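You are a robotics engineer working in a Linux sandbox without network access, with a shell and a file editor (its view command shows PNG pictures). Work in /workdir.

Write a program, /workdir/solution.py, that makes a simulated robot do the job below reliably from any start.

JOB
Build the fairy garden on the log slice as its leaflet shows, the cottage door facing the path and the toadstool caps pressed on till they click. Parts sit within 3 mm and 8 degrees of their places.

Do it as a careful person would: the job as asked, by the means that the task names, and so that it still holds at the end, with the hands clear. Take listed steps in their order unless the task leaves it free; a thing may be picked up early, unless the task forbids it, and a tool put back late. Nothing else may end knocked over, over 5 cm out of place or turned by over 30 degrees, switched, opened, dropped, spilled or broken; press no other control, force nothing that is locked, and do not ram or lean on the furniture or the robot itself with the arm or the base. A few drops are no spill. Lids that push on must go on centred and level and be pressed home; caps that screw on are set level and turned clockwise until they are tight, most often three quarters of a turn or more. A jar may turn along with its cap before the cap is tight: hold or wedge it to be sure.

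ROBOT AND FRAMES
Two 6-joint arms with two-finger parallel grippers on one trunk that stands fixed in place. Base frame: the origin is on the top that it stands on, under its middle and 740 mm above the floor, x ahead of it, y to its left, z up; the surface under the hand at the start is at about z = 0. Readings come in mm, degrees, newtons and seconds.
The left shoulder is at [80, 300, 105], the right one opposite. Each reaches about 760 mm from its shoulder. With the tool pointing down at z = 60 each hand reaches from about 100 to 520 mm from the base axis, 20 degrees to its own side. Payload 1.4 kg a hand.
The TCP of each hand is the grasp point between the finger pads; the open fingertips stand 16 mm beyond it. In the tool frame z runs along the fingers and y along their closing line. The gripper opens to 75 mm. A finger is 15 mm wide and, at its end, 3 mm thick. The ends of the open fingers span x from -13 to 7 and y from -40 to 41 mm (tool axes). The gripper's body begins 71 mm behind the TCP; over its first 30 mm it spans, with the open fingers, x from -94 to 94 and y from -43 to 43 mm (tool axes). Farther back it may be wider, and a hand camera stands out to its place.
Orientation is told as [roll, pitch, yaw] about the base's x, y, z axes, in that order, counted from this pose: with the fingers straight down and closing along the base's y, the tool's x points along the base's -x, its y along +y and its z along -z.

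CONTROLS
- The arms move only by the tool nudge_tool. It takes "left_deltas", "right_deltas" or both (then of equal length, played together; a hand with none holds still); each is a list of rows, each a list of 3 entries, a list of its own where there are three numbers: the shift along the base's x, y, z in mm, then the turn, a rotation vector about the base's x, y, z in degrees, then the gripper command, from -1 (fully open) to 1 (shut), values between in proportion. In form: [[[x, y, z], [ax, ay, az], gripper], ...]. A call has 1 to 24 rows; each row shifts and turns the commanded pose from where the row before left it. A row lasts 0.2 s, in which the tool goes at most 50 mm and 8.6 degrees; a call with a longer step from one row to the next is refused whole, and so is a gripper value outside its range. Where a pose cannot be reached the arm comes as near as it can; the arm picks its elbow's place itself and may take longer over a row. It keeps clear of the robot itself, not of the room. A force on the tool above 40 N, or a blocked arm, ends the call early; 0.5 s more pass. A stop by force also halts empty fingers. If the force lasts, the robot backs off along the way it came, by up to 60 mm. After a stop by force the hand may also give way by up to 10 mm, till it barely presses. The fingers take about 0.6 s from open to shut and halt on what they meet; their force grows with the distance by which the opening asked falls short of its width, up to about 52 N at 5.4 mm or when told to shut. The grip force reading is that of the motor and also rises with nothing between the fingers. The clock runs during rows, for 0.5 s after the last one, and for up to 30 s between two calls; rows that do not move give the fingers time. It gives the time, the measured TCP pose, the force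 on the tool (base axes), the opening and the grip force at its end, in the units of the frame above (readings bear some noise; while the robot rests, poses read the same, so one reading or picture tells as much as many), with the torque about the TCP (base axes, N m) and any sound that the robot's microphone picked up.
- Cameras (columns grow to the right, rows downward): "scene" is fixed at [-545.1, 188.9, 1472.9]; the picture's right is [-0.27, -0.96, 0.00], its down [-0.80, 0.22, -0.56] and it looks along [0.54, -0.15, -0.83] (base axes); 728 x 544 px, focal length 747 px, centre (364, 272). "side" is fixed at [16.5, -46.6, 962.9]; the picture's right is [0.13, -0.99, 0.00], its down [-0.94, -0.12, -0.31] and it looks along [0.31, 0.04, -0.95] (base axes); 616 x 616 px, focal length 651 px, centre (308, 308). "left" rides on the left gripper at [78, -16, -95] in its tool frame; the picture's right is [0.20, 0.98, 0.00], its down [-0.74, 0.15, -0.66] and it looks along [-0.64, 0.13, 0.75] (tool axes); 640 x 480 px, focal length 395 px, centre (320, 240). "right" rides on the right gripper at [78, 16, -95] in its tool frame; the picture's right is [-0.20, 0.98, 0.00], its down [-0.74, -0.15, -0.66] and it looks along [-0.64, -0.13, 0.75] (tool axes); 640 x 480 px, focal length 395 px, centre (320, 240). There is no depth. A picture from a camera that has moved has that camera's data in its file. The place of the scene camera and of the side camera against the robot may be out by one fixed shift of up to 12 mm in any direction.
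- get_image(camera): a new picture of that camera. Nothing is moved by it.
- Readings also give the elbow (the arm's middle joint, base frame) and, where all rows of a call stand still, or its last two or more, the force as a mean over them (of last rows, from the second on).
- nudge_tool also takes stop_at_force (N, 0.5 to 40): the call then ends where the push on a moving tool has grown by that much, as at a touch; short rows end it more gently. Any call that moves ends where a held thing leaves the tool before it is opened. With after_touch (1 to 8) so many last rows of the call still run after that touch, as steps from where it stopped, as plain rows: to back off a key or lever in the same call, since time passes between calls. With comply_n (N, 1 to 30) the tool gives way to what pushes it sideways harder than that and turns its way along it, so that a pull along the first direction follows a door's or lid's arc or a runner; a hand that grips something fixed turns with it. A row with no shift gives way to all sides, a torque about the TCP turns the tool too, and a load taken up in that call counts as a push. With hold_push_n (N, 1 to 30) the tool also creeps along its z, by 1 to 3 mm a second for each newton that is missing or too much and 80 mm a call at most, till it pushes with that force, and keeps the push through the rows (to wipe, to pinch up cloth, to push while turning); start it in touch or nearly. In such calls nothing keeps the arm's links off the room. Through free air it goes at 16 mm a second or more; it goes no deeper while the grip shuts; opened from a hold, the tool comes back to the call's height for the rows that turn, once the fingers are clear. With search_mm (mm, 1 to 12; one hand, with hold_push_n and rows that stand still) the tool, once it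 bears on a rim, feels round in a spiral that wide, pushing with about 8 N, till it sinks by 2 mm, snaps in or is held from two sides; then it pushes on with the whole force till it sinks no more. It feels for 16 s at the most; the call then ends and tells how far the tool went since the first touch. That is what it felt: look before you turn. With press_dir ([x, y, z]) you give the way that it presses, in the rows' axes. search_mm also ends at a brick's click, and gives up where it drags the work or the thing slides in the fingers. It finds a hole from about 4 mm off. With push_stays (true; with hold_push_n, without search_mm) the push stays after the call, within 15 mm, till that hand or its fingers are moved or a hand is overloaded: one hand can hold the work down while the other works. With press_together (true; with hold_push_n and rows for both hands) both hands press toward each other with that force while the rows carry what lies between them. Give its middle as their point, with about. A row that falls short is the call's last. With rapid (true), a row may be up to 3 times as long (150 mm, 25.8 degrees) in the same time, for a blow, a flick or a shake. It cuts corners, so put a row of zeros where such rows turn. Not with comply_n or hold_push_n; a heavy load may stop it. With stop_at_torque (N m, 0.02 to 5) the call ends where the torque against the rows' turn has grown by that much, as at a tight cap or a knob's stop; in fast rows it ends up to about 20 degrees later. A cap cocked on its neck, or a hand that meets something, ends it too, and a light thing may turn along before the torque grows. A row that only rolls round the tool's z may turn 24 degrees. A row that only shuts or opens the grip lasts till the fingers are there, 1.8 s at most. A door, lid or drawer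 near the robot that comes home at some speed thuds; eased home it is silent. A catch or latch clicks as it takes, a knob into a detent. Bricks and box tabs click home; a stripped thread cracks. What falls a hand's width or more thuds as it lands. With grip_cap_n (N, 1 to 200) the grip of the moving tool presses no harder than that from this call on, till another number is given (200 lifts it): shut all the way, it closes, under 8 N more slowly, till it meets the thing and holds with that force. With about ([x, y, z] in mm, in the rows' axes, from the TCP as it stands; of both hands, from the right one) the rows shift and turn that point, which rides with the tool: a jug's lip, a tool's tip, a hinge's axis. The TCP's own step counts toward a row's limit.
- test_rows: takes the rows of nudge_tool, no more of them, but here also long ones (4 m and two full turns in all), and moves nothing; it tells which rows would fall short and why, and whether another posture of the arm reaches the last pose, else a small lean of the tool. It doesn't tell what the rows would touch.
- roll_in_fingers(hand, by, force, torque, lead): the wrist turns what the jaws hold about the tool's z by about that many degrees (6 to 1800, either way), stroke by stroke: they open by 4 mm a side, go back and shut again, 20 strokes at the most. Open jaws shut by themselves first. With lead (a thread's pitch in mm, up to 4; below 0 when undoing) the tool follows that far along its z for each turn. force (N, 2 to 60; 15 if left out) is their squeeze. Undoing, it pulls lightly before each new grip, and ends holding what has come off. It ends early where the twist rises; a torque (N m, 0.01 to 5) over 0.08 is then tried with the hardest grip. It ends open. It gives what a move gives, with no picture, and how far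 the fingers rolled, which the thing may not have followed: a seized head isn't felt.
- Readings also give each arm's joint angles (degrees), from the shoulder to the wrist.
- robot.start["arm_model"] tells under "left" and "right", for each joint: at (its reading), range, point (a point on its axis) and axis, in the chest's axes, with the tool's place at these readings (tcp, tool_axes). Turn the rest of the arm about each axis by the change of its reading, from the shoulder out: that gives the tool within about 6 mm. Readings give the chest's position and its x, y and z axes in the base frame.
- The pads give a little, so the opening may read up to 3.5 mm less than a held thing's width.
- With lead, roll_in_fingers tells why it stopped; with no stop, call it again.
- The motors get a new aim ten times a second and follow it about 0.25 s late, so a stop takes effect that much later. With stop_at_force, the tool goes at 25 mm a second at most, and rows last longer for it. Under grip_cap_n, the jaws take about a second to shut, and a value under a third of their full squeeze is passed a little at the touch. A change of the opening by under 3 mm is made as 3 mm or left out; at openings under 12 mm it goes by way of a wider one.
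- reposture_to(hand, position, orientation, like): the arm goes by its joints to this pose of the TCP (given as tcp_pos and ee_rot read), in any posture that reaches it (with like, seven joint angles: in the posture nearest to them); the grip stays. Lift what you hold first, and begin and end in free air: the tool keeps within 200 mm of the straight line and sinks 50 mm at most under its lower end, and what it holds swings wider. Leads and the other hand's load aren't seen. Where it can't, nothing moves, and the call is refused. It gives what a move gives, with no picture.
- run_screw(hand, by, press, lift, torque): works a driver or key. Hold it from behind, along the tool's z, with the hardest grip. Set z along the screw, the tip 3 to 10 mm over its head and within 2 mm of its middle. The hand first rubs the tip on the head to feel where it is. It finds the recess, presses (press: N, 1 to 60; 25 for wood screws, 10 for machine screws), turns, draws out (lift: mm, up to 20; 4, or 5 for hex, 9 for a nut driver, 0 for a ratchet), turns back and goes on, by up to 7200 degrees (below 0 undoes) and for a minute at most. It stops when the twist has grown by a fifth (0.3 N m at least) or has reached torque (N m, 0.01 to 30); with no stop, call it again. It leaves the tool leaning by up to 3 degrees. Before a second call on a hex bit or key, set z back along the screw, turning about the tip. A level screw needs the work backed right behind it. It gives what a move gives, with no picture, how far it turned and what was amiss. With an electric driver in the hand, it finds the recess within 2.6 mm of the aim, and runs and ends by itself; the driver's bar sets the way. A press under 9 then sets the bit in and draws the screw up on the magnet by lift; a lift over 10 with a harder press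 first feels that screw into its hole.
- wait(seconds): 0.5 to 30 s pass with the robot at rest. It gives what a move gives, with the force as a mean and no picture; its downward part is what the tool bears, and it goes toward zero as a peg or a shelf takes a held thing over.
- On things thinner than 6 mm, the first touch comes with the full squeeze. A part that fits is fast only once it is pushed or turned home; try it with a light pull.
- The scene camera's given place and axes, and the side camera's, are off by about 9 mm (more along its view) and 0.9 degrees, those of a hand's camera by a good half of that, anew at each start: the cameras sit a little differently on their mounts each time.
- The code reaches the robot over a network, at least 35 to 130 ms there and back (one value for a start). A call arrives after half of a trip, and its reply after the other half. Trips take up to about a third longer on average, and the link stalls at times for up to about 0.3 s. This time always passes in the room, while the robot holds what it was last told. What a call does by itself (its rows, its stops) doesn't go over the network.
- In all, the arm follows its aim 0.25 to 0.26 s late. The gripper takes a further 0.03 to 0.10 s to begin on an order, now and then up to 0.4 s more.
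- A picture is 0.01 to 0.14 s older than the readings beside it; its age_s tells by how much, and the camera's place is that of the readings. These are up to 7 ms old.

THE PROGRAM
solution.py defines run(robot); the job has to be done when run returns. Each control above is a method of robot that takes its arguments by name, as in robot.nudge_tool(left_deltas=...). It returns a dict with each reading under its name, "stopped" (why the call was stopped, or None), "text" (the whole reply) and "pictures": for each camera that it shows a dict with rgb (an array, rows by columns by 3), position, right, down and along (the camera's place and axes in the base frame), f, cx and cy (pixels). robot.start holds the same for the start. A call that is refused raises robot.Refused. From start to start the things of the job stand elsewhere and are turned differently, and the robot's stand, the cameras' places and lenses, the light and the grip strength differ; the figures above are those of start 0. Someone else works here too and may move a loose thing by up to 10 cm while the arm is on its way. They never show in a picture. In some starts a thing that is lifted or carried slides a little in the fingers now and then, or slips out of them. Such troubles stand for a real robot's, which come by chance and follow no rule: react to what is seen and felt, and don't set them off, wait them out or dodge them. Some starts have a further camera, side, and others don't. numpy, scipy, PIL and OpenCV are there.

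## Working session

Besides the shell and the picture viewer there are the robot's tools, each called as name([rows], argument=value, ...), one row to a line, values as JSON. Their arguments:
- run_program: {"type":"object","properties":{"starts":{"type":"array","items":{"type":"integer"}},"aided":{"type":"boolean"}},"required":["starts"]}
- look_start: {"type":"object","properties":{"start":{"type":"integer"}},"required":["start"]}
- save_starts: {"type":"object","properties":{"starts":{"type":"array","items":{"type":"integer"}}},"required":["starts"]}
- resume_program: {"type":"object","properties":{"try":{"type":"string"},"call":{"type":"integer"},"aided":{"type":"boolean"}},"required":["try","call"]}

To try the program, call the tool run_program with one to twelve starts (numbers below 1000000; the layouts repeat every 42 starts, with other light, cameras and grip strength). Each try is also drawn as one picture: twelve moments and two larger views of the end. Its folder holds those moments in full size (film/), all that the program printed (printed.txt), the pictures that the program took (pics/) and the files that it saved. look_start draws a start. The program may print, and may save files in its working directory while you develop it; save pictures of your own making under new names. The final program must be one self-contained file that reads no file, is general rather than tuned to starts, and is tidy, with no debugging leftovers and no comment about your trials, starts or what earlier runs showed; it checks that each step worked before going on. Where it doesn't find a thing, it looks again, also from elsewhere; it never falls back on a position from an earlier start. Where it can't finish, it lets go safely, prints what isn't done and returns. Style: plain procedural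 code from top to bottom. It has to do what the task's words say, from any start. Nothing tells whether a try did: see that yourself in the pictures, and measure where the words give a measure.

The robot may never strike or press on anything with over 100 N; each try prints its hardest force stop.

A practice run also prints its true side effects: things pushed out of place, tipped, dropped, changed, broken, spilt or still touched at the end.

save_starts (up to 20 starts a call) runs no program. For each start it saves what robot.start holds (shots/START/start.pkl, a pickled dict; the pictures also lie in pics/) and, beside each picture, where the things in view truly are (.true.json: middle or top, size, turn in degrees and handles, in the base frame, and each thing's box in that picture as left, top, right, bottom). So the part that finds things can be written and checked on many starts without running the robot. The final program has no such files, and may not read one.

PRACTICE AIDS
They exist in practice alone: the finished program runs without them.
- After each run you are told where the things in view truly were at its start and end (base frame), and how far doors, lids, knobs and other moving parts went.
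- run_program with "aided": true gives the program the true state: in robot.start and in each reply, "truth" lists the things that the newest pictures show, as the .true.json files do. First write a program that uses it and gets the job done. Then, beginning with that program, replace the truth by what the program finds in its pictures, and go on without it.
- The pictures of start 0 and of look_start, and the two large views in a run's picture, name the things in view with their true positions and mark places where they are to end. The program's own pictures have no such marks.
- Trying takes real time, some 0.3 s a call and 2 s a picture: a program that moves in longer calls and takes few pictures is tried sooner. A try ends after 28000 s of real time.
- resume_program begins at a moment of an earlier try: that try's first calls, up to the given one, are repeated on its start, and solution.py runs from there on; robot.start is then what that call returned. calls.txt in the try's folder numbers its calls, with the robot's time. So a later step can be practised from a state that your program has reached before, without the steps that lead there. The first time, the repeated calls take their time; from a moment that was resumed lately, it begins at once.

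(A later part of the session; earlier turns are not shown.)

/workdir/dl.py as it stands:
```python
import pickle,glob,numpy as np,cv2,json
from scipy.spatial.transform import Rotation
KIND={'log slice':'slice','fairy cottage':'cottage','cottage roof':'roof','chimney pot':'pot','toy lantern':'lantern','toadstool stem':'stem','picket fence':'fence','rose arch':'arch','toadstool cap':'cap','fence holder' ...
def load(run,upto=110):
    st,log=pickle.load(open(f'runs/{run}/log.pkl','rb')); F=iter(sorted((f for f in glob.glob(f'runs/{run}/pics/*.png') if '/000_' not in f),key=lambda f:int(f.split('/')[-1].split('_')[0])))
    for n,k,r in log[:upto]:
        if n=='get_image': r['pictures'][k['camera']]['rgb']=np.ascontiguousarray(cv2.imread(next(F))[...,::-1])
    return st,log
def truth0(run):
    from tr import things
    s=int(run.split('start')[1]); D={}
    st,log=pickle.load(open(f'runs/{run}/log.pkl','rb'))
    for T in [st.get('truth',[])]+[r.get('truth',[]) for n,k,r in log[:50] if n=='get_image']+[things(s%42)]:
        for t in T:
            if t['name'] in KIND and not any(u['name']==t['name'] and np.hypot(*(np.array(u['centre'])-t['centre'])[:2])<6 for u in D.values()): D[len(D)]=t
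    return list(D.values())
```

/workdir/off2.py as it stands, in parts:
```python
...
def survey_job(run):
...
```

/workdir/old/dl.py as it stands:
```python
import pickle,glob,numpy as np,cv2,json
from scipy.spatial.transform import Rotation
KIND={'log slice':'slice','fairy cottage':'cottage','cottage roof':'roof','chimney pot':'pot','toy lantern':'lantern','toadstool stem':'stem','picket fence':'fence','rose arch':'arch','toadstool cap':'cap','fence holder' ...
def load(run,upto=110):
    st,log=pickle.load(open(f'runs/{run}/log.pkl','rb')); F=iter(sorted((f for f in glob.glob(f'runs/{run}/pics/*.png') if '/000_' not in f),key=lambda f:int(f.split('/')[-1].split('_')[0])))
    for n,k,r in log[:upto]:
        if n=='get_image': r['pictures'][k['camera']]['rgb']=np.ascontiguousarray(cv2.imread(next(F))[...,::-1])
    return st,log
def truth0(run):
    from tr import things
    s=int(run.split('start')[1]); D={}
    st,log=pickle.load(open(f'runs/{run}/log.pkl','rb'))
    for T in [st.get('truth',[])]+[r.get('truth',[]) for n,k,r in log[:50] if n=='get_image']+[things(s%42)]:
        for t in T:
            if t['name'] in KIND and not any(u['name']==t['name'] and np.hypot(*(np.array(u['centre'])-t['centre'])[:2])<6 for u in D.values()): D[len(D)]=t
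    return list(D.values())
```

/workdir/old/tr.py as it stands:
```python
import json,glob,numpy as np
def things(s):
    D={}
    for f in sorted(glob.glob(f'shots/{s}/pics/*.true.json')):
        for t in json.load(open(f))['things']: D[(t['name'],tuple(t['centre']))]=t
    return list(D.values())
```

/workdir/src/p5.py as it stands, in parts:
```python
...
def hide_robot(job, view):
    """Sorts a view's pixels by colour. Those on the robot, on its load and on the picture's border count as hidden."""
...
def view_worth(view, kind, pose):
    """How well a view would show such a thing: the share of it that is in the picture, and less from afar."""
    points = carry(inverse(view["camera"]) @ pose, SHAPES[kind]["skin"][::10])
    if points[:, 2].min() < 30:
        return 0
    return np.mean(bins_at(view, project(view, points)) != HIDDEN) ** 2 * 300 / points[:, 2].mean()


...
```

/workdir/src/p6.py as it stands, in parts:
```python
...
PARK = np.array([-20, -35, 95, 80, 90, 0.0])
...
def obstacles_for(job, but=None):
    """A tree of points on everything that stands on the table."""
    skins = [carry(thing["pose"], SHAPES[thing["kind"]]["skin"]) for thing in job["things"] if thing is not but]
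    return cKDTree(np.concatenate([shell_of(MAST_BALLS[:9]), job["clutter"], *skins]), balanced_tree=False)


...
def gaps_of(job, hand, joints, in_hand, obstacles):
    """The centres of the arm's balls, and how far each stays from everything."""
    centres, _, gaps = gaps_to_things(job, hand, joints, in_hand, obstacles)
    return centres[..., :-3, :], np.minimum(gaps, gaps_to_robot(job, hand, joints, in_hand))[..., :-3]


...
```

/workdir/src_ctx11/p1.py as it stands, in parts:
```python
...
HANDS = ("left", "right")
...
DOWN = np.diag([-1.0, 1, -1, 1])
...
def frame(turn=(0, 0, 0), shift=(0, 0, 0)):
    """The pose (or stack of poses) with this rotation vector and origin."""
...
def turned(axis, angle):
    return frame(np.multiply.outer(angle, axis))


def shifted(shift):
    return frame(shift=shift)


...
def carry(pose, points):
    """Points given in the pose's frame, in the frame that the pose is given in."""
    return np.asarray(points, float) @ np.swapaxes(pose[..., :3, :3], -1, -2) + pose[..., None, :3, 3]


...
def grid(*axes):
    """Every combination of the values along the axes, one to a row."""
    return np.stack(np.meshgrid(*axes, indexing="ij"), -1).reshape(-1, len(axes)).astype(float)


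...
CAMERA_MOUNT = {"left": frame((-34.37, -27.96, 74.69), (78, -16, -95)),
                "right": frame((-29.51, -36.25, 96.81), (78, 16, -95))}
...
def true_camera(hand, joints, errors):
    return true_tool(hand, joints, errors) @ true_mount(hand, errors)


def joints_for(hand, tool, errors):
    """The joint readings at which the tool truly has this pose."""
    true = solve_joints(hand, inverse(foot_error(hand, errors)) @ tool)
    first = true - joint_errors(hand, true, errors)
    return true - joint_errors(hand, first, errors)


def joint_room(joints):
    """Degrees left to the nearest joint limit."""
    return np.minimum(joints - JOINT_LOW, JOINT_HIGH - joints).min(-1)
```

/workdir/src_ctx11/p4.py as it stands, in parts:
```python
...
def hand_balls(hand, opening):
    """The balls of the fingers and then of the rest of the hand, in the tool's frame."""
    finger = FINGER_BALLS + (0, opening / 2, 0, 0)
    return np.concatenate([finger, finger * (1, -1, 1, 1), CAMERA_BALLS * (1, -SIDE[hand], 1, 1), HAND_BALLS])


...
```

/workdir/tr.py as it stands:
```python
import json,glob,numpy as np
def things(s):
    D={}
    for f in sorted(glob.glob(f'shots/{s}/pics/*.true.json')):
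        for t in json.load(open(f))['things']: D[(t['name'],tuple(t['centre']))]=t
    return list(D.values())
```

```bash
cd /workdir; cat > t40.py <<'E'
import off2; from off2 import *
off2.VERB=False
job=survey_job('029_start840035')
P=grid(np.arange(-200,801,25),np.arange(-700,701,25),[0])
n=np.array([sum(view_worth(v,'cap',shifted(p))>.12 for v in job['views']) for p in P]).reshape(41,-1)
print('     ',''.join('%-4d'%(y//10) if y%100==0 else '' for y in range(700,-701,-25)))
for x,row in list(zip(np.arange(-200,801,25),n))[::-1]:
    if x<400 or x%100==0: print('%5d'%x,''.join(str(min(k,9)) if k<4 else '.' for k in row[::-1]))
from tr import things
A=sorted({(round(t['centre'][0]),round(t['centre'][1]),KIND[t['name']],s) for s in range(42) for t in things(s) if t['name'] in KIND})
print([a for a in A if a[0]<75])
E
python t40.py; for s in 840038 840004; do grep -n " stem \[\|SETBACK\| found" runs/029_start$s/say.txt | grep -v "(0\.0[0-9]*, \|(-0" | cut -c1-190 | awk 'NR<14'; echo; done
```

```text
      70  60  50  40  30  20  10  0   -10 -20 -30 -40 -50 -60 -70 
  800 ........................333..............................
  700 .........................................................
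  600 .........................................................
  500 ........................................................3
  400 .........................................................
  375 .........................................................
  350 .........................................................
  325 .........................................................
  300 33.......................................................
  275 3333....................................................3
  250 333333................................................333
  225 3333333............................................333333
  200 333333333........................................23333333
  175 333333333......................................3223333333
  150 33333333323....................................3133333333
  125 3333323332.....323.....................33.33...2333223333
  100 3333222323233211212...................3311113332333223333
   75 333322232221211101123................32001112112233222333
   50 333222232221111000113...............221100111122232222233
   25 333222222222100011111233..30003.3332111110101122232222233
    0 332222222221100011111123322000233321111110000122232222223
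  -25 232222221211100001111111222000223211111000000112222222223
  -50 222222221111000000011111222121111111110000000111222222222
  -75 212222220011000000001111111222111111000000000111012222222
 -100 112222100000000000000011111222111110000000000011000222221
 -125 110111000000000000000001111122111000000000000000000011221
 -150 000110000000000000000000011111110000000000000000000001100
 -175 000000000000000000000000001100000000000000000000000000100
 -200 000000000000000000000000000000000000000000000000000000000
[(-65, -55, 'stem', 41), (-10, -94, 'stem', 0), (-7, -138, 'cottage', 1), (13, -163, 'cottage', 12), (15, 417, 'cap', 35), (29, 148, 'roof', 1), (37, 93, 'lantern', 0), (37, 93, 'lantern', 41), (41, -123, 'cottage', 4), (41, 122, 'cap', 9), (46, 141, 'roof', 14), (57, 163, 'cap', 19), (65, 109, 'cap', 35), (69, 136, 'stem', 12), (70, 616, 'stem', 21), (72, -152, 'cottage', 39)]
31:78 118s stem [(0.73, 181.0, 405.0), (0.73, 117.0, 208.0), (0.6, 34.0, -27.0), (0.59, 38.0, 23.0), (0.53, -72.0, 458.0), (0.5, -78.0, -445.0), (0.48, -72.0, 545.0), (0.44, 319.0, -768.0)]
33:78 118s confirm stem [180.63, 404.12, 23.5] 0.54 [0.64, 0.53, 0.51, 0.53, 0.49, 0.68]
35:78 118s confirm stem [117.62, 208.01, 23.5] 0.47 [0.55, 0.37, 0.52, 0.5]
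37:78 118s confirm stem [-69.94, 425.59, 23.5] 0.12 [0.15]
39:78 118s confirm stem [-63.2, -410.66, 23.5] 0.1 [0.13]
41:78 118s confirm stem [-76.83, 524.47, 8.0] 0.17 [0.2]
43:78 118s confirm stem [318.69, -768.2, 23.5] 0.13 [0.19, 0.15, 0.08]
59:78 118s stem [(0.61, 34.0, -24.0), (0.59, 38.0, -23.0), (0.56, -102.0, 421.0), (0.55, 41.0, 11.0), (0.5, -71.0, 543.0), (0.5, -78.0, -444.0)]
61:78 118s confirm stem [-69.95, 425.6, 23.5] 0.12 [0.15]
63:78 118s confirm stem [-77.05, 522.53, 8.0] 0.16 [0.19]
65:78 118s confirm stem [-61.7, -409.45, 23.5] 0.1 [0.13]
68:82 154s stem [(0.6, 34.0, -24.0), (0.59, 38.0, -23.0), (0.55, 42.0, -20.0), (0.5, -78.0, -444.0), (0.45, 317.0, -767.0), (0.41, -79.0, 364.0)]
70:82 154s confirm stem [-61.7, -409.45, 23.5] 0.09 [0.12]

31:78 119s stem [(0.74, 30.0, -46.0), (0.7, 170.0, 182.0), (0.68, 257.0, 484.0), (0.68, -42.0, 24.0), (0.58, 5.0, 48.0), (0.42, -48.0, 447.0), (0.42, -66.0, 107.0), (0.34, -67.0, -158.0)]
33:78 119s confirm stem [171.08, 182.64, 23.5] 0.49 [0.49, 0.59, 0.48, 0.49, 0.52]
35:78 119s confirm stem [257.45, 484.66, 23.5] 0.44 [0.49, 0.5, 0.41, 0.44, 0.45]
37:78 119s confirm stem [-48.03, 446.74, 23.5] 0.07 [0.08]
39:78 119s confirm stem [-66.42, 131.09, 8.0] 0.1 [0.12]
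55:78 119s stem [(0.72, 30.0, -46.0), (0.57, -1.0, 46.0), (0.43, -53.0, 537.0), (0.4, -62.0, 109.0), (0.39, -44.0, 445.0), (0.36, -69.0, -157.0)]
57:78 119s confirm stem [-55.08, 532.73, 8.0] 0.19 [0.23]
59:78 119s confirm stem [-61.71, 134.96, 23.5] 0.04 [0.04]
61:78 119s confirm stem [-43.88, 444.97, 23.5] 0.05 [0.07]
63:78 119s confirm stem [-68.82, -156.71, 23.5] 0.06 [0.07]
66:82 155s stem [(0.71, 32.0, -46.0), (0.59, 9.0, 49.0), (0.42, 89.0, -394.0), (0.41, -69.0, 115.0), (0.39, -59.0, 339.0), (0.36, -69.0, -157.0)]
68:82 155s confirm stem [89.4, -394.0, 23.5] 0.11 [0.16, 0.09]
70:82 155s confirm stem [-62.85, 137.21, 8.0] 0.1 [0.12]
```

```bash
cd /workdir; cat > t41.py <<'E'
import off2; from off2 import *
off2.VERB=False
job=pickle.load(open('v/lay35.pkl','rb'))
obstacles=obstacles_for(job)
for point in np.array([(22,417,10),(30,170,10),(-40,420,10),(-50,200,10),(130,300,10)],float):
  for distance in (260,330,400):
    N=6000
    angles = job["random"].uniform((-180, -40, -45), (180, 40, 45), (N, 3)).T
    ranges = distance * job["random"].uniform(0.85, 1.25, N)
    spots = carry(CAMERA_MOUNT["left"], np.outer(ranges, (0, -0.28, 0.96))) * (1, 0, 1)
    tools = frame(np.outer(angles[0], Z), point) @ turned(X, angles[1]) @ turned(Y, angles[2]) @ DOWN @ shifted(-spots)
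    out=[]
    for hand in HANDS:
        joints = joints_for(hand, tools, job["errors"][hand]); able = joint_room(joints) > 6; J=joints[able]
        if not len(J): out.append((hand,0)); continue
        c,g=gaps_of(job, hand, J, hand_balls(hand,75), obstacles); g=g.min(1)
        ok=J[g>21]; vis=0
        for j in ok[:40]:
            v=dict(smooth=np.zeros((480,640,3),np.uint8)+100,focal=395.,centre=np.array([319.5,239.5]),hand=hand,joints=j,camera=true_camera(hand,j,job['errors'][hand]),opening=75); v['other joints']=PARK
            hide_robot(job,v); vis+=view_worth(v,'cap',shifted(point*(1,1,0)))>.4
        out.append((hand,len(J),len(ok),int(vis),round(g.max())))
    print(point,distance,out)
E
python t41.py
```

```text
[ 22. 417.  10.] 260 [('left', 7, 0, 0, 20), ('right', 204, 0, 0, 0)]
[ 22. 417.  10.] 330 [('left', 0), ('right', 261, 25, 4, 37)]
[ 22. 417.  10.] 400 [('left', 0), ('right', 279, 95, 7, 37)]
[ 30. 170.  10.] 260 [('left', 10, 1, 1, 21), ('right', 1326, 465, 40, 37)]
[ 30. 170.  10.] 330 [('left', 0), ('right', 957, 394, 40, 37)]
[ 30. 170.  10.] 400 [('left', 0), ('right', 628, 326, 33, 37)]
[-40. 420.  10.] 260 [('left', 46, 10, 10, 37), ('right', 149, 0, 0, 0)]
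[-40. 420.  10.] 330 [('left', 0), ('right', 243, 0, 0, 20)]
[-40. 420.  10.] 400 [('left', 0), ('right', 269, 51, 14, 37)]
[-50. 200.  10.] 260 [('left', 41, 5, 5, 33), ('right', 1156, 215, 40, 37)]
[-50. 200.  10.] 330 [('left', 0), ('right', 879, 258, 40, 37)]
[-50. 200.  10.] 400 [('left', 0), ('right', 615, 230, 38, 37)]
[130. 300.  10.] 260 [('left', 0), ('right', 723, 288, 40, 37)]
[130. 300.  10.] 330 [('left', 0), ('right', 660, 424, 40, 37)]
[130. 300.  10.] 400 [('left', 0), ('right', 534, 365, 37, 37)]
```

```bash
cd /workdir && ls && cat src/p5.py
```

```text
__pycache__
a.log
b.log
base.py
build.sh
cal1.pkl
cal1.py
cal2.pkl
cal2.py
cal3.pkl
cal3.py
cal4.py
cal5.pkl
cal5.py
cf.py
col1.py
colfit.py
data.py
dbg.py
dl.py
e1.py
e2.py
e3.py
e4.py
e5.py
e6.py
ed.py
final.py
final.sh
fing1.py
fing2.pkl
fing2.py
fitfk.py
fitshape.py
fv.py
grid.py
grips.py
hand.py
jumps.py
lag.py
lag2.py
mock.py
mock2.py
mont.py
off.py
off2.py
old
pics
ps.log
pv.py
rect.py
redo.py
rp.py
runs
shots
show.py
shp.py
slips.py
solution.py
src
src_ctx10
src_ctx11
src_ctx3
src_ctx4
src_ctx5
src_ctx6
src_ctx7
src_ctx8
src_ctx9
st.py
start0
stiff.py
survey.py
survey.txt
sv.py
sweep.py
t.py
t1.py
t10.py
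t11.py
t12.py
t13.py
t14.py
t15.py
t16.py
t17.py
t18.py
t19.py
t2.py
t20.py
t21.py
t22.py
t23.py
t24.py
t25.py
t26.py
t27.py
t28.py
t29.py
t3.py
t30.py
t31.py
t32.py
t33.py
t34.py
t35.py
t36.py
t37.py
t38.py
t39.py
t4.py
t40.py
t41.py
t5.py
t6.py
t7.py
t8.py
t9.py
tr.py
v


# ---------------------------------------------------------------- views, and what they tell of the arms

GOOD_FIT = 0.25


def joints_now(job, hand):
    turn = Rotation.from_euler("xyz", job["reply"][hand + "_ee_rot"], degrees=True).as_rotvec(degrees=True)
    return solve_joints(hand, frame(turn, job["reply"][hand + "_tcp_pos"]) @ DOWN)


def opening_now(job, hand):
    return job["reply"][hand + "_grip_width"]


def tool_now(job, hand):
    return true_tool(hand, joints_now(job, hand), job["errors"][hand])


def view_of(rgb, focal):
    return {"smooth": cv2.GaussianBlur(rgb, (0, 0), 0.6), "focal": focal, "centre": (np.array(rgb.shape[1::-1]) - 1) / 2}


def take_in(job, reply):
    """Keeps the robot's newest reply, counts the clicks that it has heard, and notices if the load is gone."""
    load = job["load"]
    before = tool_now(job, load["hand"])[:3, 3] if load else None
    job["reply"] = reply
    job["clicks"] += "snap" in reply["text"]
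    if "heard" in reply["text"]: say("heard", reply["text"].split("heard")[1][:60])
    if load and opening_now(job, load["hand"]) < 1.5:
        here = tool_now(job, load["hand"])[:3, 3]
        job["load"], job["focus"] = None, (here + unit(before - here) * min(length(before - here), 80)) * (1, 1, 0)
        raise Setback(f"the {load['kind']} slipped out of the fingers")


def take_view(job, hand):
    """A new picture from a hand's camera, once the arm has stopped swinging, with the camera's pose."""
    for _ in range(5):
        joints = joints_now(job, hand)
        take_in(job, job["robot"].wait(seconds=0.5))
        if abs(joints_now(job, hand) - joints).max() < 0.2:
            break
    picture = job["robot"].get_image(camera=hand)["pictures"][hand]
    joints = joints_now(job, hand)
    view = {**view_of(picture["rgb"], picture["f"]), "hand": hand, "joints": joints,
            "camera": true_camera(hand, joints, job["errors"][hand]), "opening": opening_now(job, hand),
            "other joints": joints_now(job, OTHER[hand])}
    job["views"].append(view)
    return view


def hide_robot(job, view):
    """Sorts a view's pixels by colour. Those on the robot, on its load and on the picture's border count as hidden."""
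    hand, other = view["hand"], OTHER[view["hand"]]
    tool = inverse(true_mount(hand, job["errors"][hand]))
    in_hand = [(solid(finger_pieces(view["opening"], 62)), tool)]
    if job["load"] and job["load"]["hand"] == hand:
        in_hand.append((SHAPES[job["load"]["kind"]], tool @ job["load"]["pose"]))
    mask = mask_of(view, in_hand)
    mask[:3] = mask[round(0.85 * len(mask)):] = mask[:, :3] = mask[:, -3:] = 1
    for centres, radii in (arm_balls(hand, view["joints"], job["errors"][hand], np.zeros((0, 4))),
                           arm_balls(other, view["other joints"], job["errors"][other], hand_balls(other, 75)),
                           (MAST_BALLS[:, :3], MAST_BALLS[:, 3])):
        for centre, radius in zip(carry(inverse(view["camera"]), centres), radii):
            if centre[2] > 2 * radius:
                pixel = project(view, centre).astype(int).tolist()
                cv2.circle(mask, pixel, int(radius * view["focal"] / centre[2]), 1, -1)
    view["bins"] = np.where(mask, HIDDEN, colour_bins(view["smooth"], job["greys"][hand]))
    return view


def look(job, hand):
    return hide_robot(job, take_view(job, hand))


def study_camera(job, hand):
    """Finds a camera's colour cast and how it sits on its hand, from the grey fingers in the mean of its pictures."""
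    views = [view for view in job["views"] if view["hand"] == hand]
    view = view_of(np.uint8(np.mean([view["smooth"] for view in views], 0)), views[0]["focal"])
    pieces = finger_pieces(np.mean([view["opening"] for view in views]), 42)
    shape = solid([placed(piece, inverse(CAMERA_MOUNT[hand])) for piece in pieces])
    features, likeness = colour_features(view["smooth"]), LIKENESS[:, COLOUR_NAMES.index("grey")]
    fingers = mask_of(view, [(shape, np.eye(4))])
    job["greys"][hand] = np.median(features[cv2.erode(fingers, np.ones((25, 25))) > 0], 0)
    dark = features[..., 2] < (job["greys"][hand][2] + np.median(features[fingers == 0, 2])) / 2
    view["bins"] = np.where(dark, likeness.argmax(), likeness.argmin())
    view["bins"][round(0.8 * len(dark)):] = HIDDEN
    starts = [match_colours(view, shape, shifted(depth * Z), [], 20)[2] for depth in range(-24, 25, 4)]
    covariance = np.diag([0.3, 0.3, 0.3, 6, 6, 6]) ** 2
    fits = [fit_edges(view, shape, np.eye(4), [], np.eye(4), covariance, start, 8) for start in starts]
    fit = max(fits, key=lambda fit: fit["edges"])
    say("mount", hand, job["greys"][hand], twist(inverse(fit["pose"])), fit["edges"], fit["count"])
    if fit["edges"] < 0.3:
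        raise Setback(f"the {hand} fingers weren't found in their camera's pictures")
    job["errors"][hand][MOUNT] = job["usual errors"][hand][MOUNT] = twist(inverse(fit["pose"]))


def sighting_slopes(job, view, thing, pivot):
    """How a thing's pose in a view, about the pivot, depends on the arms' errors and the landmarks' places."""
    hand, errors = view["hand"], job["errors"][view["hand"]]
    if "slopes" not in view:
        cameras = np.array([true_camera(hand, view["joints"], errors + change) for change in 0.01 * np.eye(24)])
        view["slopes"] = twist(inverse(true_camera(hand, view["joints"], errors)) @ cameras).T / 0.01
    slopes = np.zeros((6, 48 + 3 * len(job["landmarks"])))
    slopes[:, 24 * HANDS.index(hand):][:, :24] = -adjoint(inverse(pivot)) @ view["slopes"]
    slopes[2:5, 48 + 3 * thing["number"]:][:, :3] = np.eye(3)
    return slopes


def sighting_noise(pivot):
    """What the model of the arm leaves unexplained in a single view, in degrees and mm."""
    return np.repeat([0.2, 0.5 + 0.0015 * length(pivot[:3, 3])], 3)


def add_sighting(job, view, thing, fit):
    noise = sighting_noise(fit["pivot"])
    strengths, ways = np.linalg.eigh(fit["information"] * np.outer(noise, noise))
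    strengths = np.maximum(strengths, 1e-6)
    weights = np.sqrt(strengths / (1 + strengths))
    root = weights[:, None] * ways.T / noise
    job["sightings"].append({
        "hand": view["hand"], "joints": view["joints"], "thing": thing, "root": root,
        "before": inverse(fit["pivot"]), "after": inverse(fit["pose"]) @ fit["pivot"],
        "offset": weights / strengths * (ways.T @ (fit["pull"] * noise)),
        "slopes": root @ sighting_slopes(job, view, thing, fit["pivot"])})
    adjust(job)


def misfits_of(job):
    """How far each sighting is from what the arms' errors and the landmarks' places imply, in units of its noise."""
    misfits = np.zeros((len(job["sightings"]), 6))
    for hand in HANDS:
        rows = [row for row, sighting in enumerate(job["sightings"]) if sighting["hand"] == hand]
        if rows:
            joints, before, after, roots, offsets = (np.array([job["sightings"][row][key] for row in rows])
                                                     for key in ("joints", "before", "after", "root", "offset"))
            poses = np.array([job["sightings"][row]["thing"]["pose"] for row in rows])
            changes = twist(before @ inverse(true_camera(hand, joints, job["errors"][hand])) @ poses @ after)
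            misfits[rows] = (roots @ changes[..., None])[..., 0] - offsets
    return misfits


def adjust(job):
    """Brings the arms' errors and the landmarks' places into line with all sightings."""
    count = len(job["landmarks"])
    stiffness = np.concatenate([ERROR_SPREAD] * 2 + [thing["doubt"] for thing in job["landmarks"]]) ** -2.0
    slopes = np.zeros((6 * len(job["sightings"]), len(stiffness)))
    for row, sighting in enumerate(job["sightings"]):
        slopes[6 * row:6 * row + 6, :sighting["slopes"].shape[1]] = sighting["slopes"]
    for _ in range(4):
        misfits = misfits_of(job)
        weighted = slopes.T * np.repeat(1 / (1 + (misfits ** 2).sum(1) / 12), 6)
        job["covariance"] = np.linalg.inv(weighted @ slopes + np.diag(stiffness))
        strayed = np.append([job["errors"][hand] - job["usual errors"][hand] for hand in HANDS], np.zeros(3 * count))
        step = -job["covariance"] @ (weighted @ misfits.ravel() + stiffness * strayed)
        for hand, change in zip(HANDS, step[:48].reshape(2, -1)):
            job["errors"][hand] += change
        turns, shifts = np.split(step[48:].reshape(-1, 3), [1], 1)
        middles = np.reshape([middle_of(thing) for thing in job["landmarks"]], (-1, 3))
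        for thing, move in zip(job["landmarks"], frame(turns * Z, middles + shifts @ [X, Y]) @ shifted(-middles)):
            thing["pose"] = move @ thing["pose"]
        if abs(slopes @ step).max(initial=0) < 1:
            break
    for hand in HANDS:
        views = [view for view in job["views"] if view["hand"] == hand]
        joints = np.reshape([view["joints"] for view in views], (-1, 6))
        for view, camera in zip(views, true_camera(hand, joints, job["errors"][hand])):
            view["camera"] = camera


# ---------------------------------------------------------------- things

def middle_of(thing):
    return carry(thing["pose"], [SHAPES[thing["kind"]]["middle"]])[0]


def things_of(job, kind):
    return [thing for thing in job["things"] if thing["kind"] == kind]


def place_on(thing, x, y, z, turn):
    return thing["pose"] @ frame(turn * Z, (x, y, z))


def add_thing(job, kind, pose, doubt):
    """Enters a thing at rest, doubt mm from this pose. It remains a landmark also after it has left its place."""
    thing = {"kind": kind, "pose": pose, "number": len(job["landmarks"]), "doubt": (5, doubt, doubt)}
    job["landmarks"].append(thing)
    job["things"].append(thing)
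    adjust(job)
    return thing


def forget(job, thing):
    job["things"] = [other for other in job["things"] if other is not thing]


def scene_for(job, view, thing):
    """The other things that lie near the line of sight to this one, in the camera's frame."""
    shape, back, scene = SHAPES[thing["kind"]], inverse(view["camera"]), []
    way = unit(middle_of(thing) - view["camera"][:3, 3])
    for other in job["things"]:
        aside = length(np.cross(way, middle_of(other) - view["camera"][:3, 3]))
        if other is not thing and aside < shape["radius"] + SHAPES[other["kind"]]["radius"]:
            scene.append((SHAPES[other["kind"]], back @ other["pose"]))
    return scene


def view_worth(view, kind, pose):
    """How well a view would show such a thing: the share of it that is in the picture, and less from afar."""
    points = carry(inverse(view["camera"]) @ pose, SHAPES[kind]["skin"][::10])
    if points[:, 2].min() < 30:
        return 0
    return np.mean(bins_at(view, project(view, points)) != HIDDEN) ** 2 * 300 / points[:, 2].mean()


def best_views(job, kind, pose, count):
    worth = np.array([view_worth(view, kind, pose) for view in job["views"]])
    return [job["views"][index] for index in np.argsort(-worth)[:count] if worth[index] > 0.12]


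def measure(view, kind, pose, others, pivot, covariance):
    """Fits a kind's shape near its expected pose. The fit's quality is high where edges and colours both agree."""
    shape = SHAPES[kind]
    spreads = np.sqrt(np.diag(covariance))
    start = match_colours(view, shape, pose, others, 2 + 3 * spreads[3:].max())[2]
    slack = (1 + np.radians(spreads[:3].max()) * shape["radius"]) * view["focal"] / pivot[2, 3]
    fit = fit_edges(view, shape, pose, others, pivot, covariance, start, np.clip(1.5 * slack, 3, 9))
    agreement, share = colours_agree(view, shape, fit["pose"], others)
    return {**fit, "share": share, "quality": fit["edges"] * agreement}


def sight(job, view, thing):
    """Measures a thing at rest in a view, as far around its expected pose as that is in doubt."""
    back = inverse(view["camera"])
    pivot = back @ shifted(middle_of(thing))
    slopes = sighting_slopes(job, view, thing, pivot)
    covariance = slopes @ job["covariance"] @ slopes.T + np.diag(2 * sighting_noise(pivot)) ** 2
    return measure(view, thing["kind"], back @ thing["pose"], scene_for(job, view, thing), pivot, covariance)


def borne_out(fit):
    """Whether a fit shows a known thing to be there still. In deep shade its edges alone have to do."""
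    return fit["count"] >= 10 and (fit["quality"] > GOOD_FIT or fit["edges"] > 0.55 and fit["quality"] > 0.08)


def mean_quality(fits):
    return sum(fit["quality"] * fit["share"] for fit in fits) / (sum(fit["share"] for fit in fits) + 0.15)


# ---------------------------------------------------------------- finding things

CELL = 5
MAP_X, MAP_Y = np.arange(-250, 900, CELL), np.arange(-850, 851, CELL)
CELLS = grid(MAP_X, MAP_Y, [0])


def bins_of(view, points):
    """The colour bins that a view has for points in the base frame."""
    return bins_at(view, project(view, carry(inverse(view["camera"]), points)))


def covered_by(view, things):
    return mask_of(view, [(SHAPES[thing["kind"]], inverse(view["camera"]) @ thing["pose"]) for thing in things])


def ground_levels(job):
    """For each cell of the map, the height that a loose thing would rest on."""
    levels = np.zeros(len(CELLS))
    for thing in job["things"]:
        if thing["kind"] in TOPS:
            outline = SHAPES[thing["kind"]]["faces"][0]
            local = carry(inverse(thing["pose"]), CELLS + Z)
            levels[(local @ outline[:, :3].T + outline[:, 3] < 0).all(1)] = TOPS[thing["kind"]]
    return levels


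def likely_spots(job, kind, count):
    """The places where the kind's colour stands out most in a patch of its size, apart from known things."""
    shape, colour = SHAPES[kind], COLOUR_NAMES.index(KINDS[kind][0])
    ground = CELLS + np.outer(ground_levels(job), Z)
    known = [thing for thing in job["things"] if kind in TOPS or thing["kind"] not in TOPS]
    bins = np.array([bins_of({**view, "bins": np.where(covered_by(view, known), HIDDEN, view["bins"])},
                             ground + min(shape["middle"][2] + 5, 36) * Z) for view in job["views"]])
    seen = bins != HIDDEN
    share = np.float32((LIKENESS[bins, colour] + seen).sum(0) / (2 * seen.sum(0) + 1)).reshape(len(MAP_X), -1)
    size = np.sqrt(np.ptp(shape["corners"][:, :2], axis=0).prod()) / 3 / CELL
    blobs = cv2.GaussianBlur(share, (0, 0), size) - cv2.GaussianBlur(share, (0, 0), 2.5 * size)
    peaks = np.flatnonzero((blobs >= cv2.dilate(blobs, np.ones((2 * int(size) + 5,) * 2))) & (blobs > 0.04))
    return ground[peaks[np.argsort(-blobs.ravel()[peaks])][:count]]


def rest_poses(kind, spot, step):
    """The ways in which such a thing may rest with its middle over a spot on a level surface."""
    shape, (_, period, rests) = SHAPES[kind], KINDS[kind]
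    poses = []
    for rest in rests:
        turns = np.arange(0, period if rest in (UPRIGHT, UPSIDE_DOWN) else 360, step)
        foot = (*carry(frame(rest), [shape["middle"]])[0, :2], carry(frame(rest), shape["corners"])[:, 2].min())
        poses.extend(shifted(spot) @ turned(Z, turns) @ frame(rest, np.negative(foot)))
    return poses


def level_to(view, matched, pose):
    """The pose moved level so that the camera sees it where it was matched."""
    eye, target = view["camera"][:3, 3], (view["camera"] @ matched)[:3, 3]
    return shifted(eye + (target - eye) * (pose[2, 3] - eye[2]) / (target[2] - eye[2]) - pose[:3, 3]) @ pose


def upright_bonus(pose):
    return 0.06 * (pose[2, 2] > 0.99)


def rank_poses(job, kind, poses, reach):
    """The best score and the poses that the colours bear out best: all are tried in one view, a few in others too."""
    totals, shares = np.zeros(len(poses)), np.full(len(poses), 0.1)
    chosen, poses = range(len(poses)), list(poses)
    for number, view in enumerate(best_views(job, kind, poses[0], 4)):
        others = scene_for(job, view, {"kind": kind, "pose": poses[0]})
        for index in chosen:
            pose = inverse(view["camera"]) @ poses[index]
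            score, share, matched = match_colours(view, SHAPES[kind], pose, others, reach)
            totals[index] += score
            shares[index] += share
            if number == 0:
                poses[index] = level_to(view, matched, poses[index])
        chosen = sorted(chosen, key=lambda index: -totals[index] / shares[index] - upright_bonus(poses[index]))[:12]
    return totals[chosen[0]] / shares[chosen[0]], [poses[index] for index in chosen]


def choose_pose(job, kind, poses):
    """Lets the edges decide between the first few poses that differ clearly.

    A holder is also tried all along its length, since what stands in it can look like its end."""
    if kind in TOPS:
        poses = rank_poses(job, kind, poses[0] @ shifted(np.outer(range(-48, 49, 8), X)), 8)[1][:1] + poses
    distinct = []
    for pose in poses:
        if all(length(twist(inverse(other) @ pose)[:3]) > 40 for other in distinct):
            distinct.append(pose)
    if len(distinct) == 1 or kind == "slice":
        return distinct[0]
    views, marks = best_views(job, kind, poses[0], 3), []
    for pose in distinct[:5]:
        thing, covariance = {"kind": kind, "pose": pose}, np.diag([0.3, 0.3, 6, 3, 3, 0.7]) ** 2
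        marks.append(upright_bonus(pose) + mean_quality([
            measure(view, kind, inverse(view["camera"]) @ pose, scene_for(job, view, thing),
                    inverse(view["camera"]) @ shifted(middle_of(thing)), covariance) for view in views]))
    say("choose", np.array(marks), [twist(p)[:3].round().tolist() for p in distinct[:5]])
    return distinct[np.argmax(marks)]


def confirm(job, kind, pose, doubt):
    """Enters a thing about doubt mm from this pose if its shape fits in the views that show it, two at the least.

    Gives how well it fits. Less is asked of the arch, whose roses aren't in its shape."""
    known = {key: list(job[key]) for key in ("landmarks", "things", "sightings")}
    thing, fits = add_thing(job, kind, pose, doubt), []
    for view in best_views(job, kind, pose, 8):
        fits.append(sight(job, view, thing))
        if fits[-1]["quality"] > GOOD_FIT and fits[-1]["share"] > 0.35:
            add_sighting(job, view, thing, fits[-1])
    say("confirm", kind, middle_of(thing), mean_quality(fits), np.array([f["quality"] for f in fits]))
    if (mean_quality(fits) < (0.23 if kind == "arch" else 0.32) or len(job["sightings"]) < len(known["sightings"]) + 2
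            or not vacant(known, kind, thing["pose"])):
        job.update(known)
        adjust(job)
    return mean_quality(fits)


def vacant(job, kind, pose):
    """Whether such a thing could be here: within reach, and without running into the mast or a known thing."""
    middle = middle_of({"kind": kind, "pose": pose})
    inner = (middle + carry(pose, SHAPES[kind]["skin"][::10])) / 2
    for thing in job["things"]:
        faces = SHAPES[thing["kind"]]["faces"]
        heights = faces[..., :3] @ carry(inverse(thing["pose"]), inner).T + faces[..., 3:]
        if (heights < 0).all(1).any(0).mean() > 0.3 or length(middle - middle_of(thing)) < 10:
            return False
    return length(middle[:2]) > 60 and min(length(middle - shoulder) for shoulder in SHOULDER.values()) < 800


def lacking(job, kind):
    return COUNTS[kind] - len(things_of(job, kind)) - bool(job["load"] and job["load"]["kind"] == kind)


def identify(job, kind, groups, reach):
    """Tries groups of poses, one group to a place, and enters the things of the kind that turn out to be there.

    Gives the promise and the pose of each place that is worth a closer look."""
    ranked = sorted((rank_poses(job, kind, poses, reach) for poses in groups), key=lambda pair: -pair[0])
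    say(kind, [(round(float(s), 2), *p[0][:2, 3].round().tolist()) for s, p in ranked])
    leads = []
    for score, poses in ranked:
        if score > 0.2 and lacking(job, kind) and vacant(job, kind, poses[0]):
            quality = confirm(job, kind, choose_pose(job, kind, poses), max(reach / 3, 5)) if score > 0.35 else 0.1
            leads.append((score + 2 * quality, poses[0]))
    return leads


def search(job, kind):
    """Looks in the present views for the things of a kind that are lacking, first in the holes that take them.

    Gives the points where there are signs of one still, the most promising first."""
    leads = []
    if lacking(job, kind):
        sockets = [[place_on(thing, *socket)] for thing in job["things"]
                   for socket in SOCKETS.get(thing["kind"], {}).get(kind, [])]
        leads += identify(job, kind, sockets, 5)
    if lacking(job, kind):
        spots = likely_spots(job, kind, lacking(job, kind) + 5)
        groups = [rest_poses(kind, spot, 6 if kind in TOPS else 15) for spot in spots]
        leads += identify(job, kind, groups, max(18, 0.42 * SHAPES[kind]["radius"]))
    return [middle_of({"kind": kind, "pose": pose}) for _, pose in sorted(leads, key=lambda lead: -lead[0])
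            if lacking(job, kind) and vacant(job, kind, pose)]


def leaflet_heights(job, cells, standing):
    """How high the cells can be taken where the leaflet, the nearest broad thing, leans away from the slice."""
    _, labels, sizes, _ = cv2.connectedComponentsWithStats(np.uint8(standing))
    offsets = (cells - middle_of(things_of(job, "slice")[0]))[..., :2]
    broad = offsets[standing & (sizes[labels, cv2.CC_STAT_AREA] > 300)]
    nearest = length(broad).min(initial=1e3)
    depths = offsets @ unit(broad[length(broad) < nearest + 15].sum(0)) - nearest
    return np.where((length(offsets) < nearest + 150) & (depths > -10), 50 + depths / 0.3, np.inf)


def map_clutter(job):
    """Points on all else that stands ahead of the robot: columns as high as no view shows the table through them."""
    cells = CELLS.reshape(len(MAP_X), -1, 3)[::2, ::2]
    views = []
    for view in job["views"]:
        bare = np.uint8(cv2.blur(LIKENESS[view["bins"], COLOUR_NAMES.index("table")], (5, 5)) > 0.3)
        bare |= cv2.dilate(covered_by(view, job["things"]), np.ones((9, 9))) & (view["bins"] != HIDDEN)
        views.append({**view, "bins": cv2.morphologyEx(bare, cv2.MORPH_OPEN, np.ones((7, 7))) & (view["bins"] != HIDDEN)})
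    bare = np.any([bins_of(view, cells) for view in views], 0)
    job["bare cells"] = cells[cv2.erode(np.uint8(bare), np.ones((9, 9))) > 0]
    from_feet = np.min([length(cells - SHOULDER[hand] * (1, 1, 0)) for hand in HANDS], 0)
    standing, layers = ~bare & (from_feet > 130) & (length(cells) > 80) & (cells[..., 0] >= 0), []
    limits = np.minimum(270 + np.maximum(from_feet - 330, 0), leaflet_heights(job, cells, standing))
    for height in range(5, 500, 10):
        standing &= height < limits
        standing[standing] = ~np.any([bins_of(view, cells[standing] + height * Z) for view in views], 0)
        layers.append(standing.copy())
    layers = np.array(layers)
    level, row, column = np.nonzero(layers & ~binary_erosion(layers, border_value=1))
    job["clutter"] = cells[row, column] + np.outer(5 + 10 * level, Z)
```

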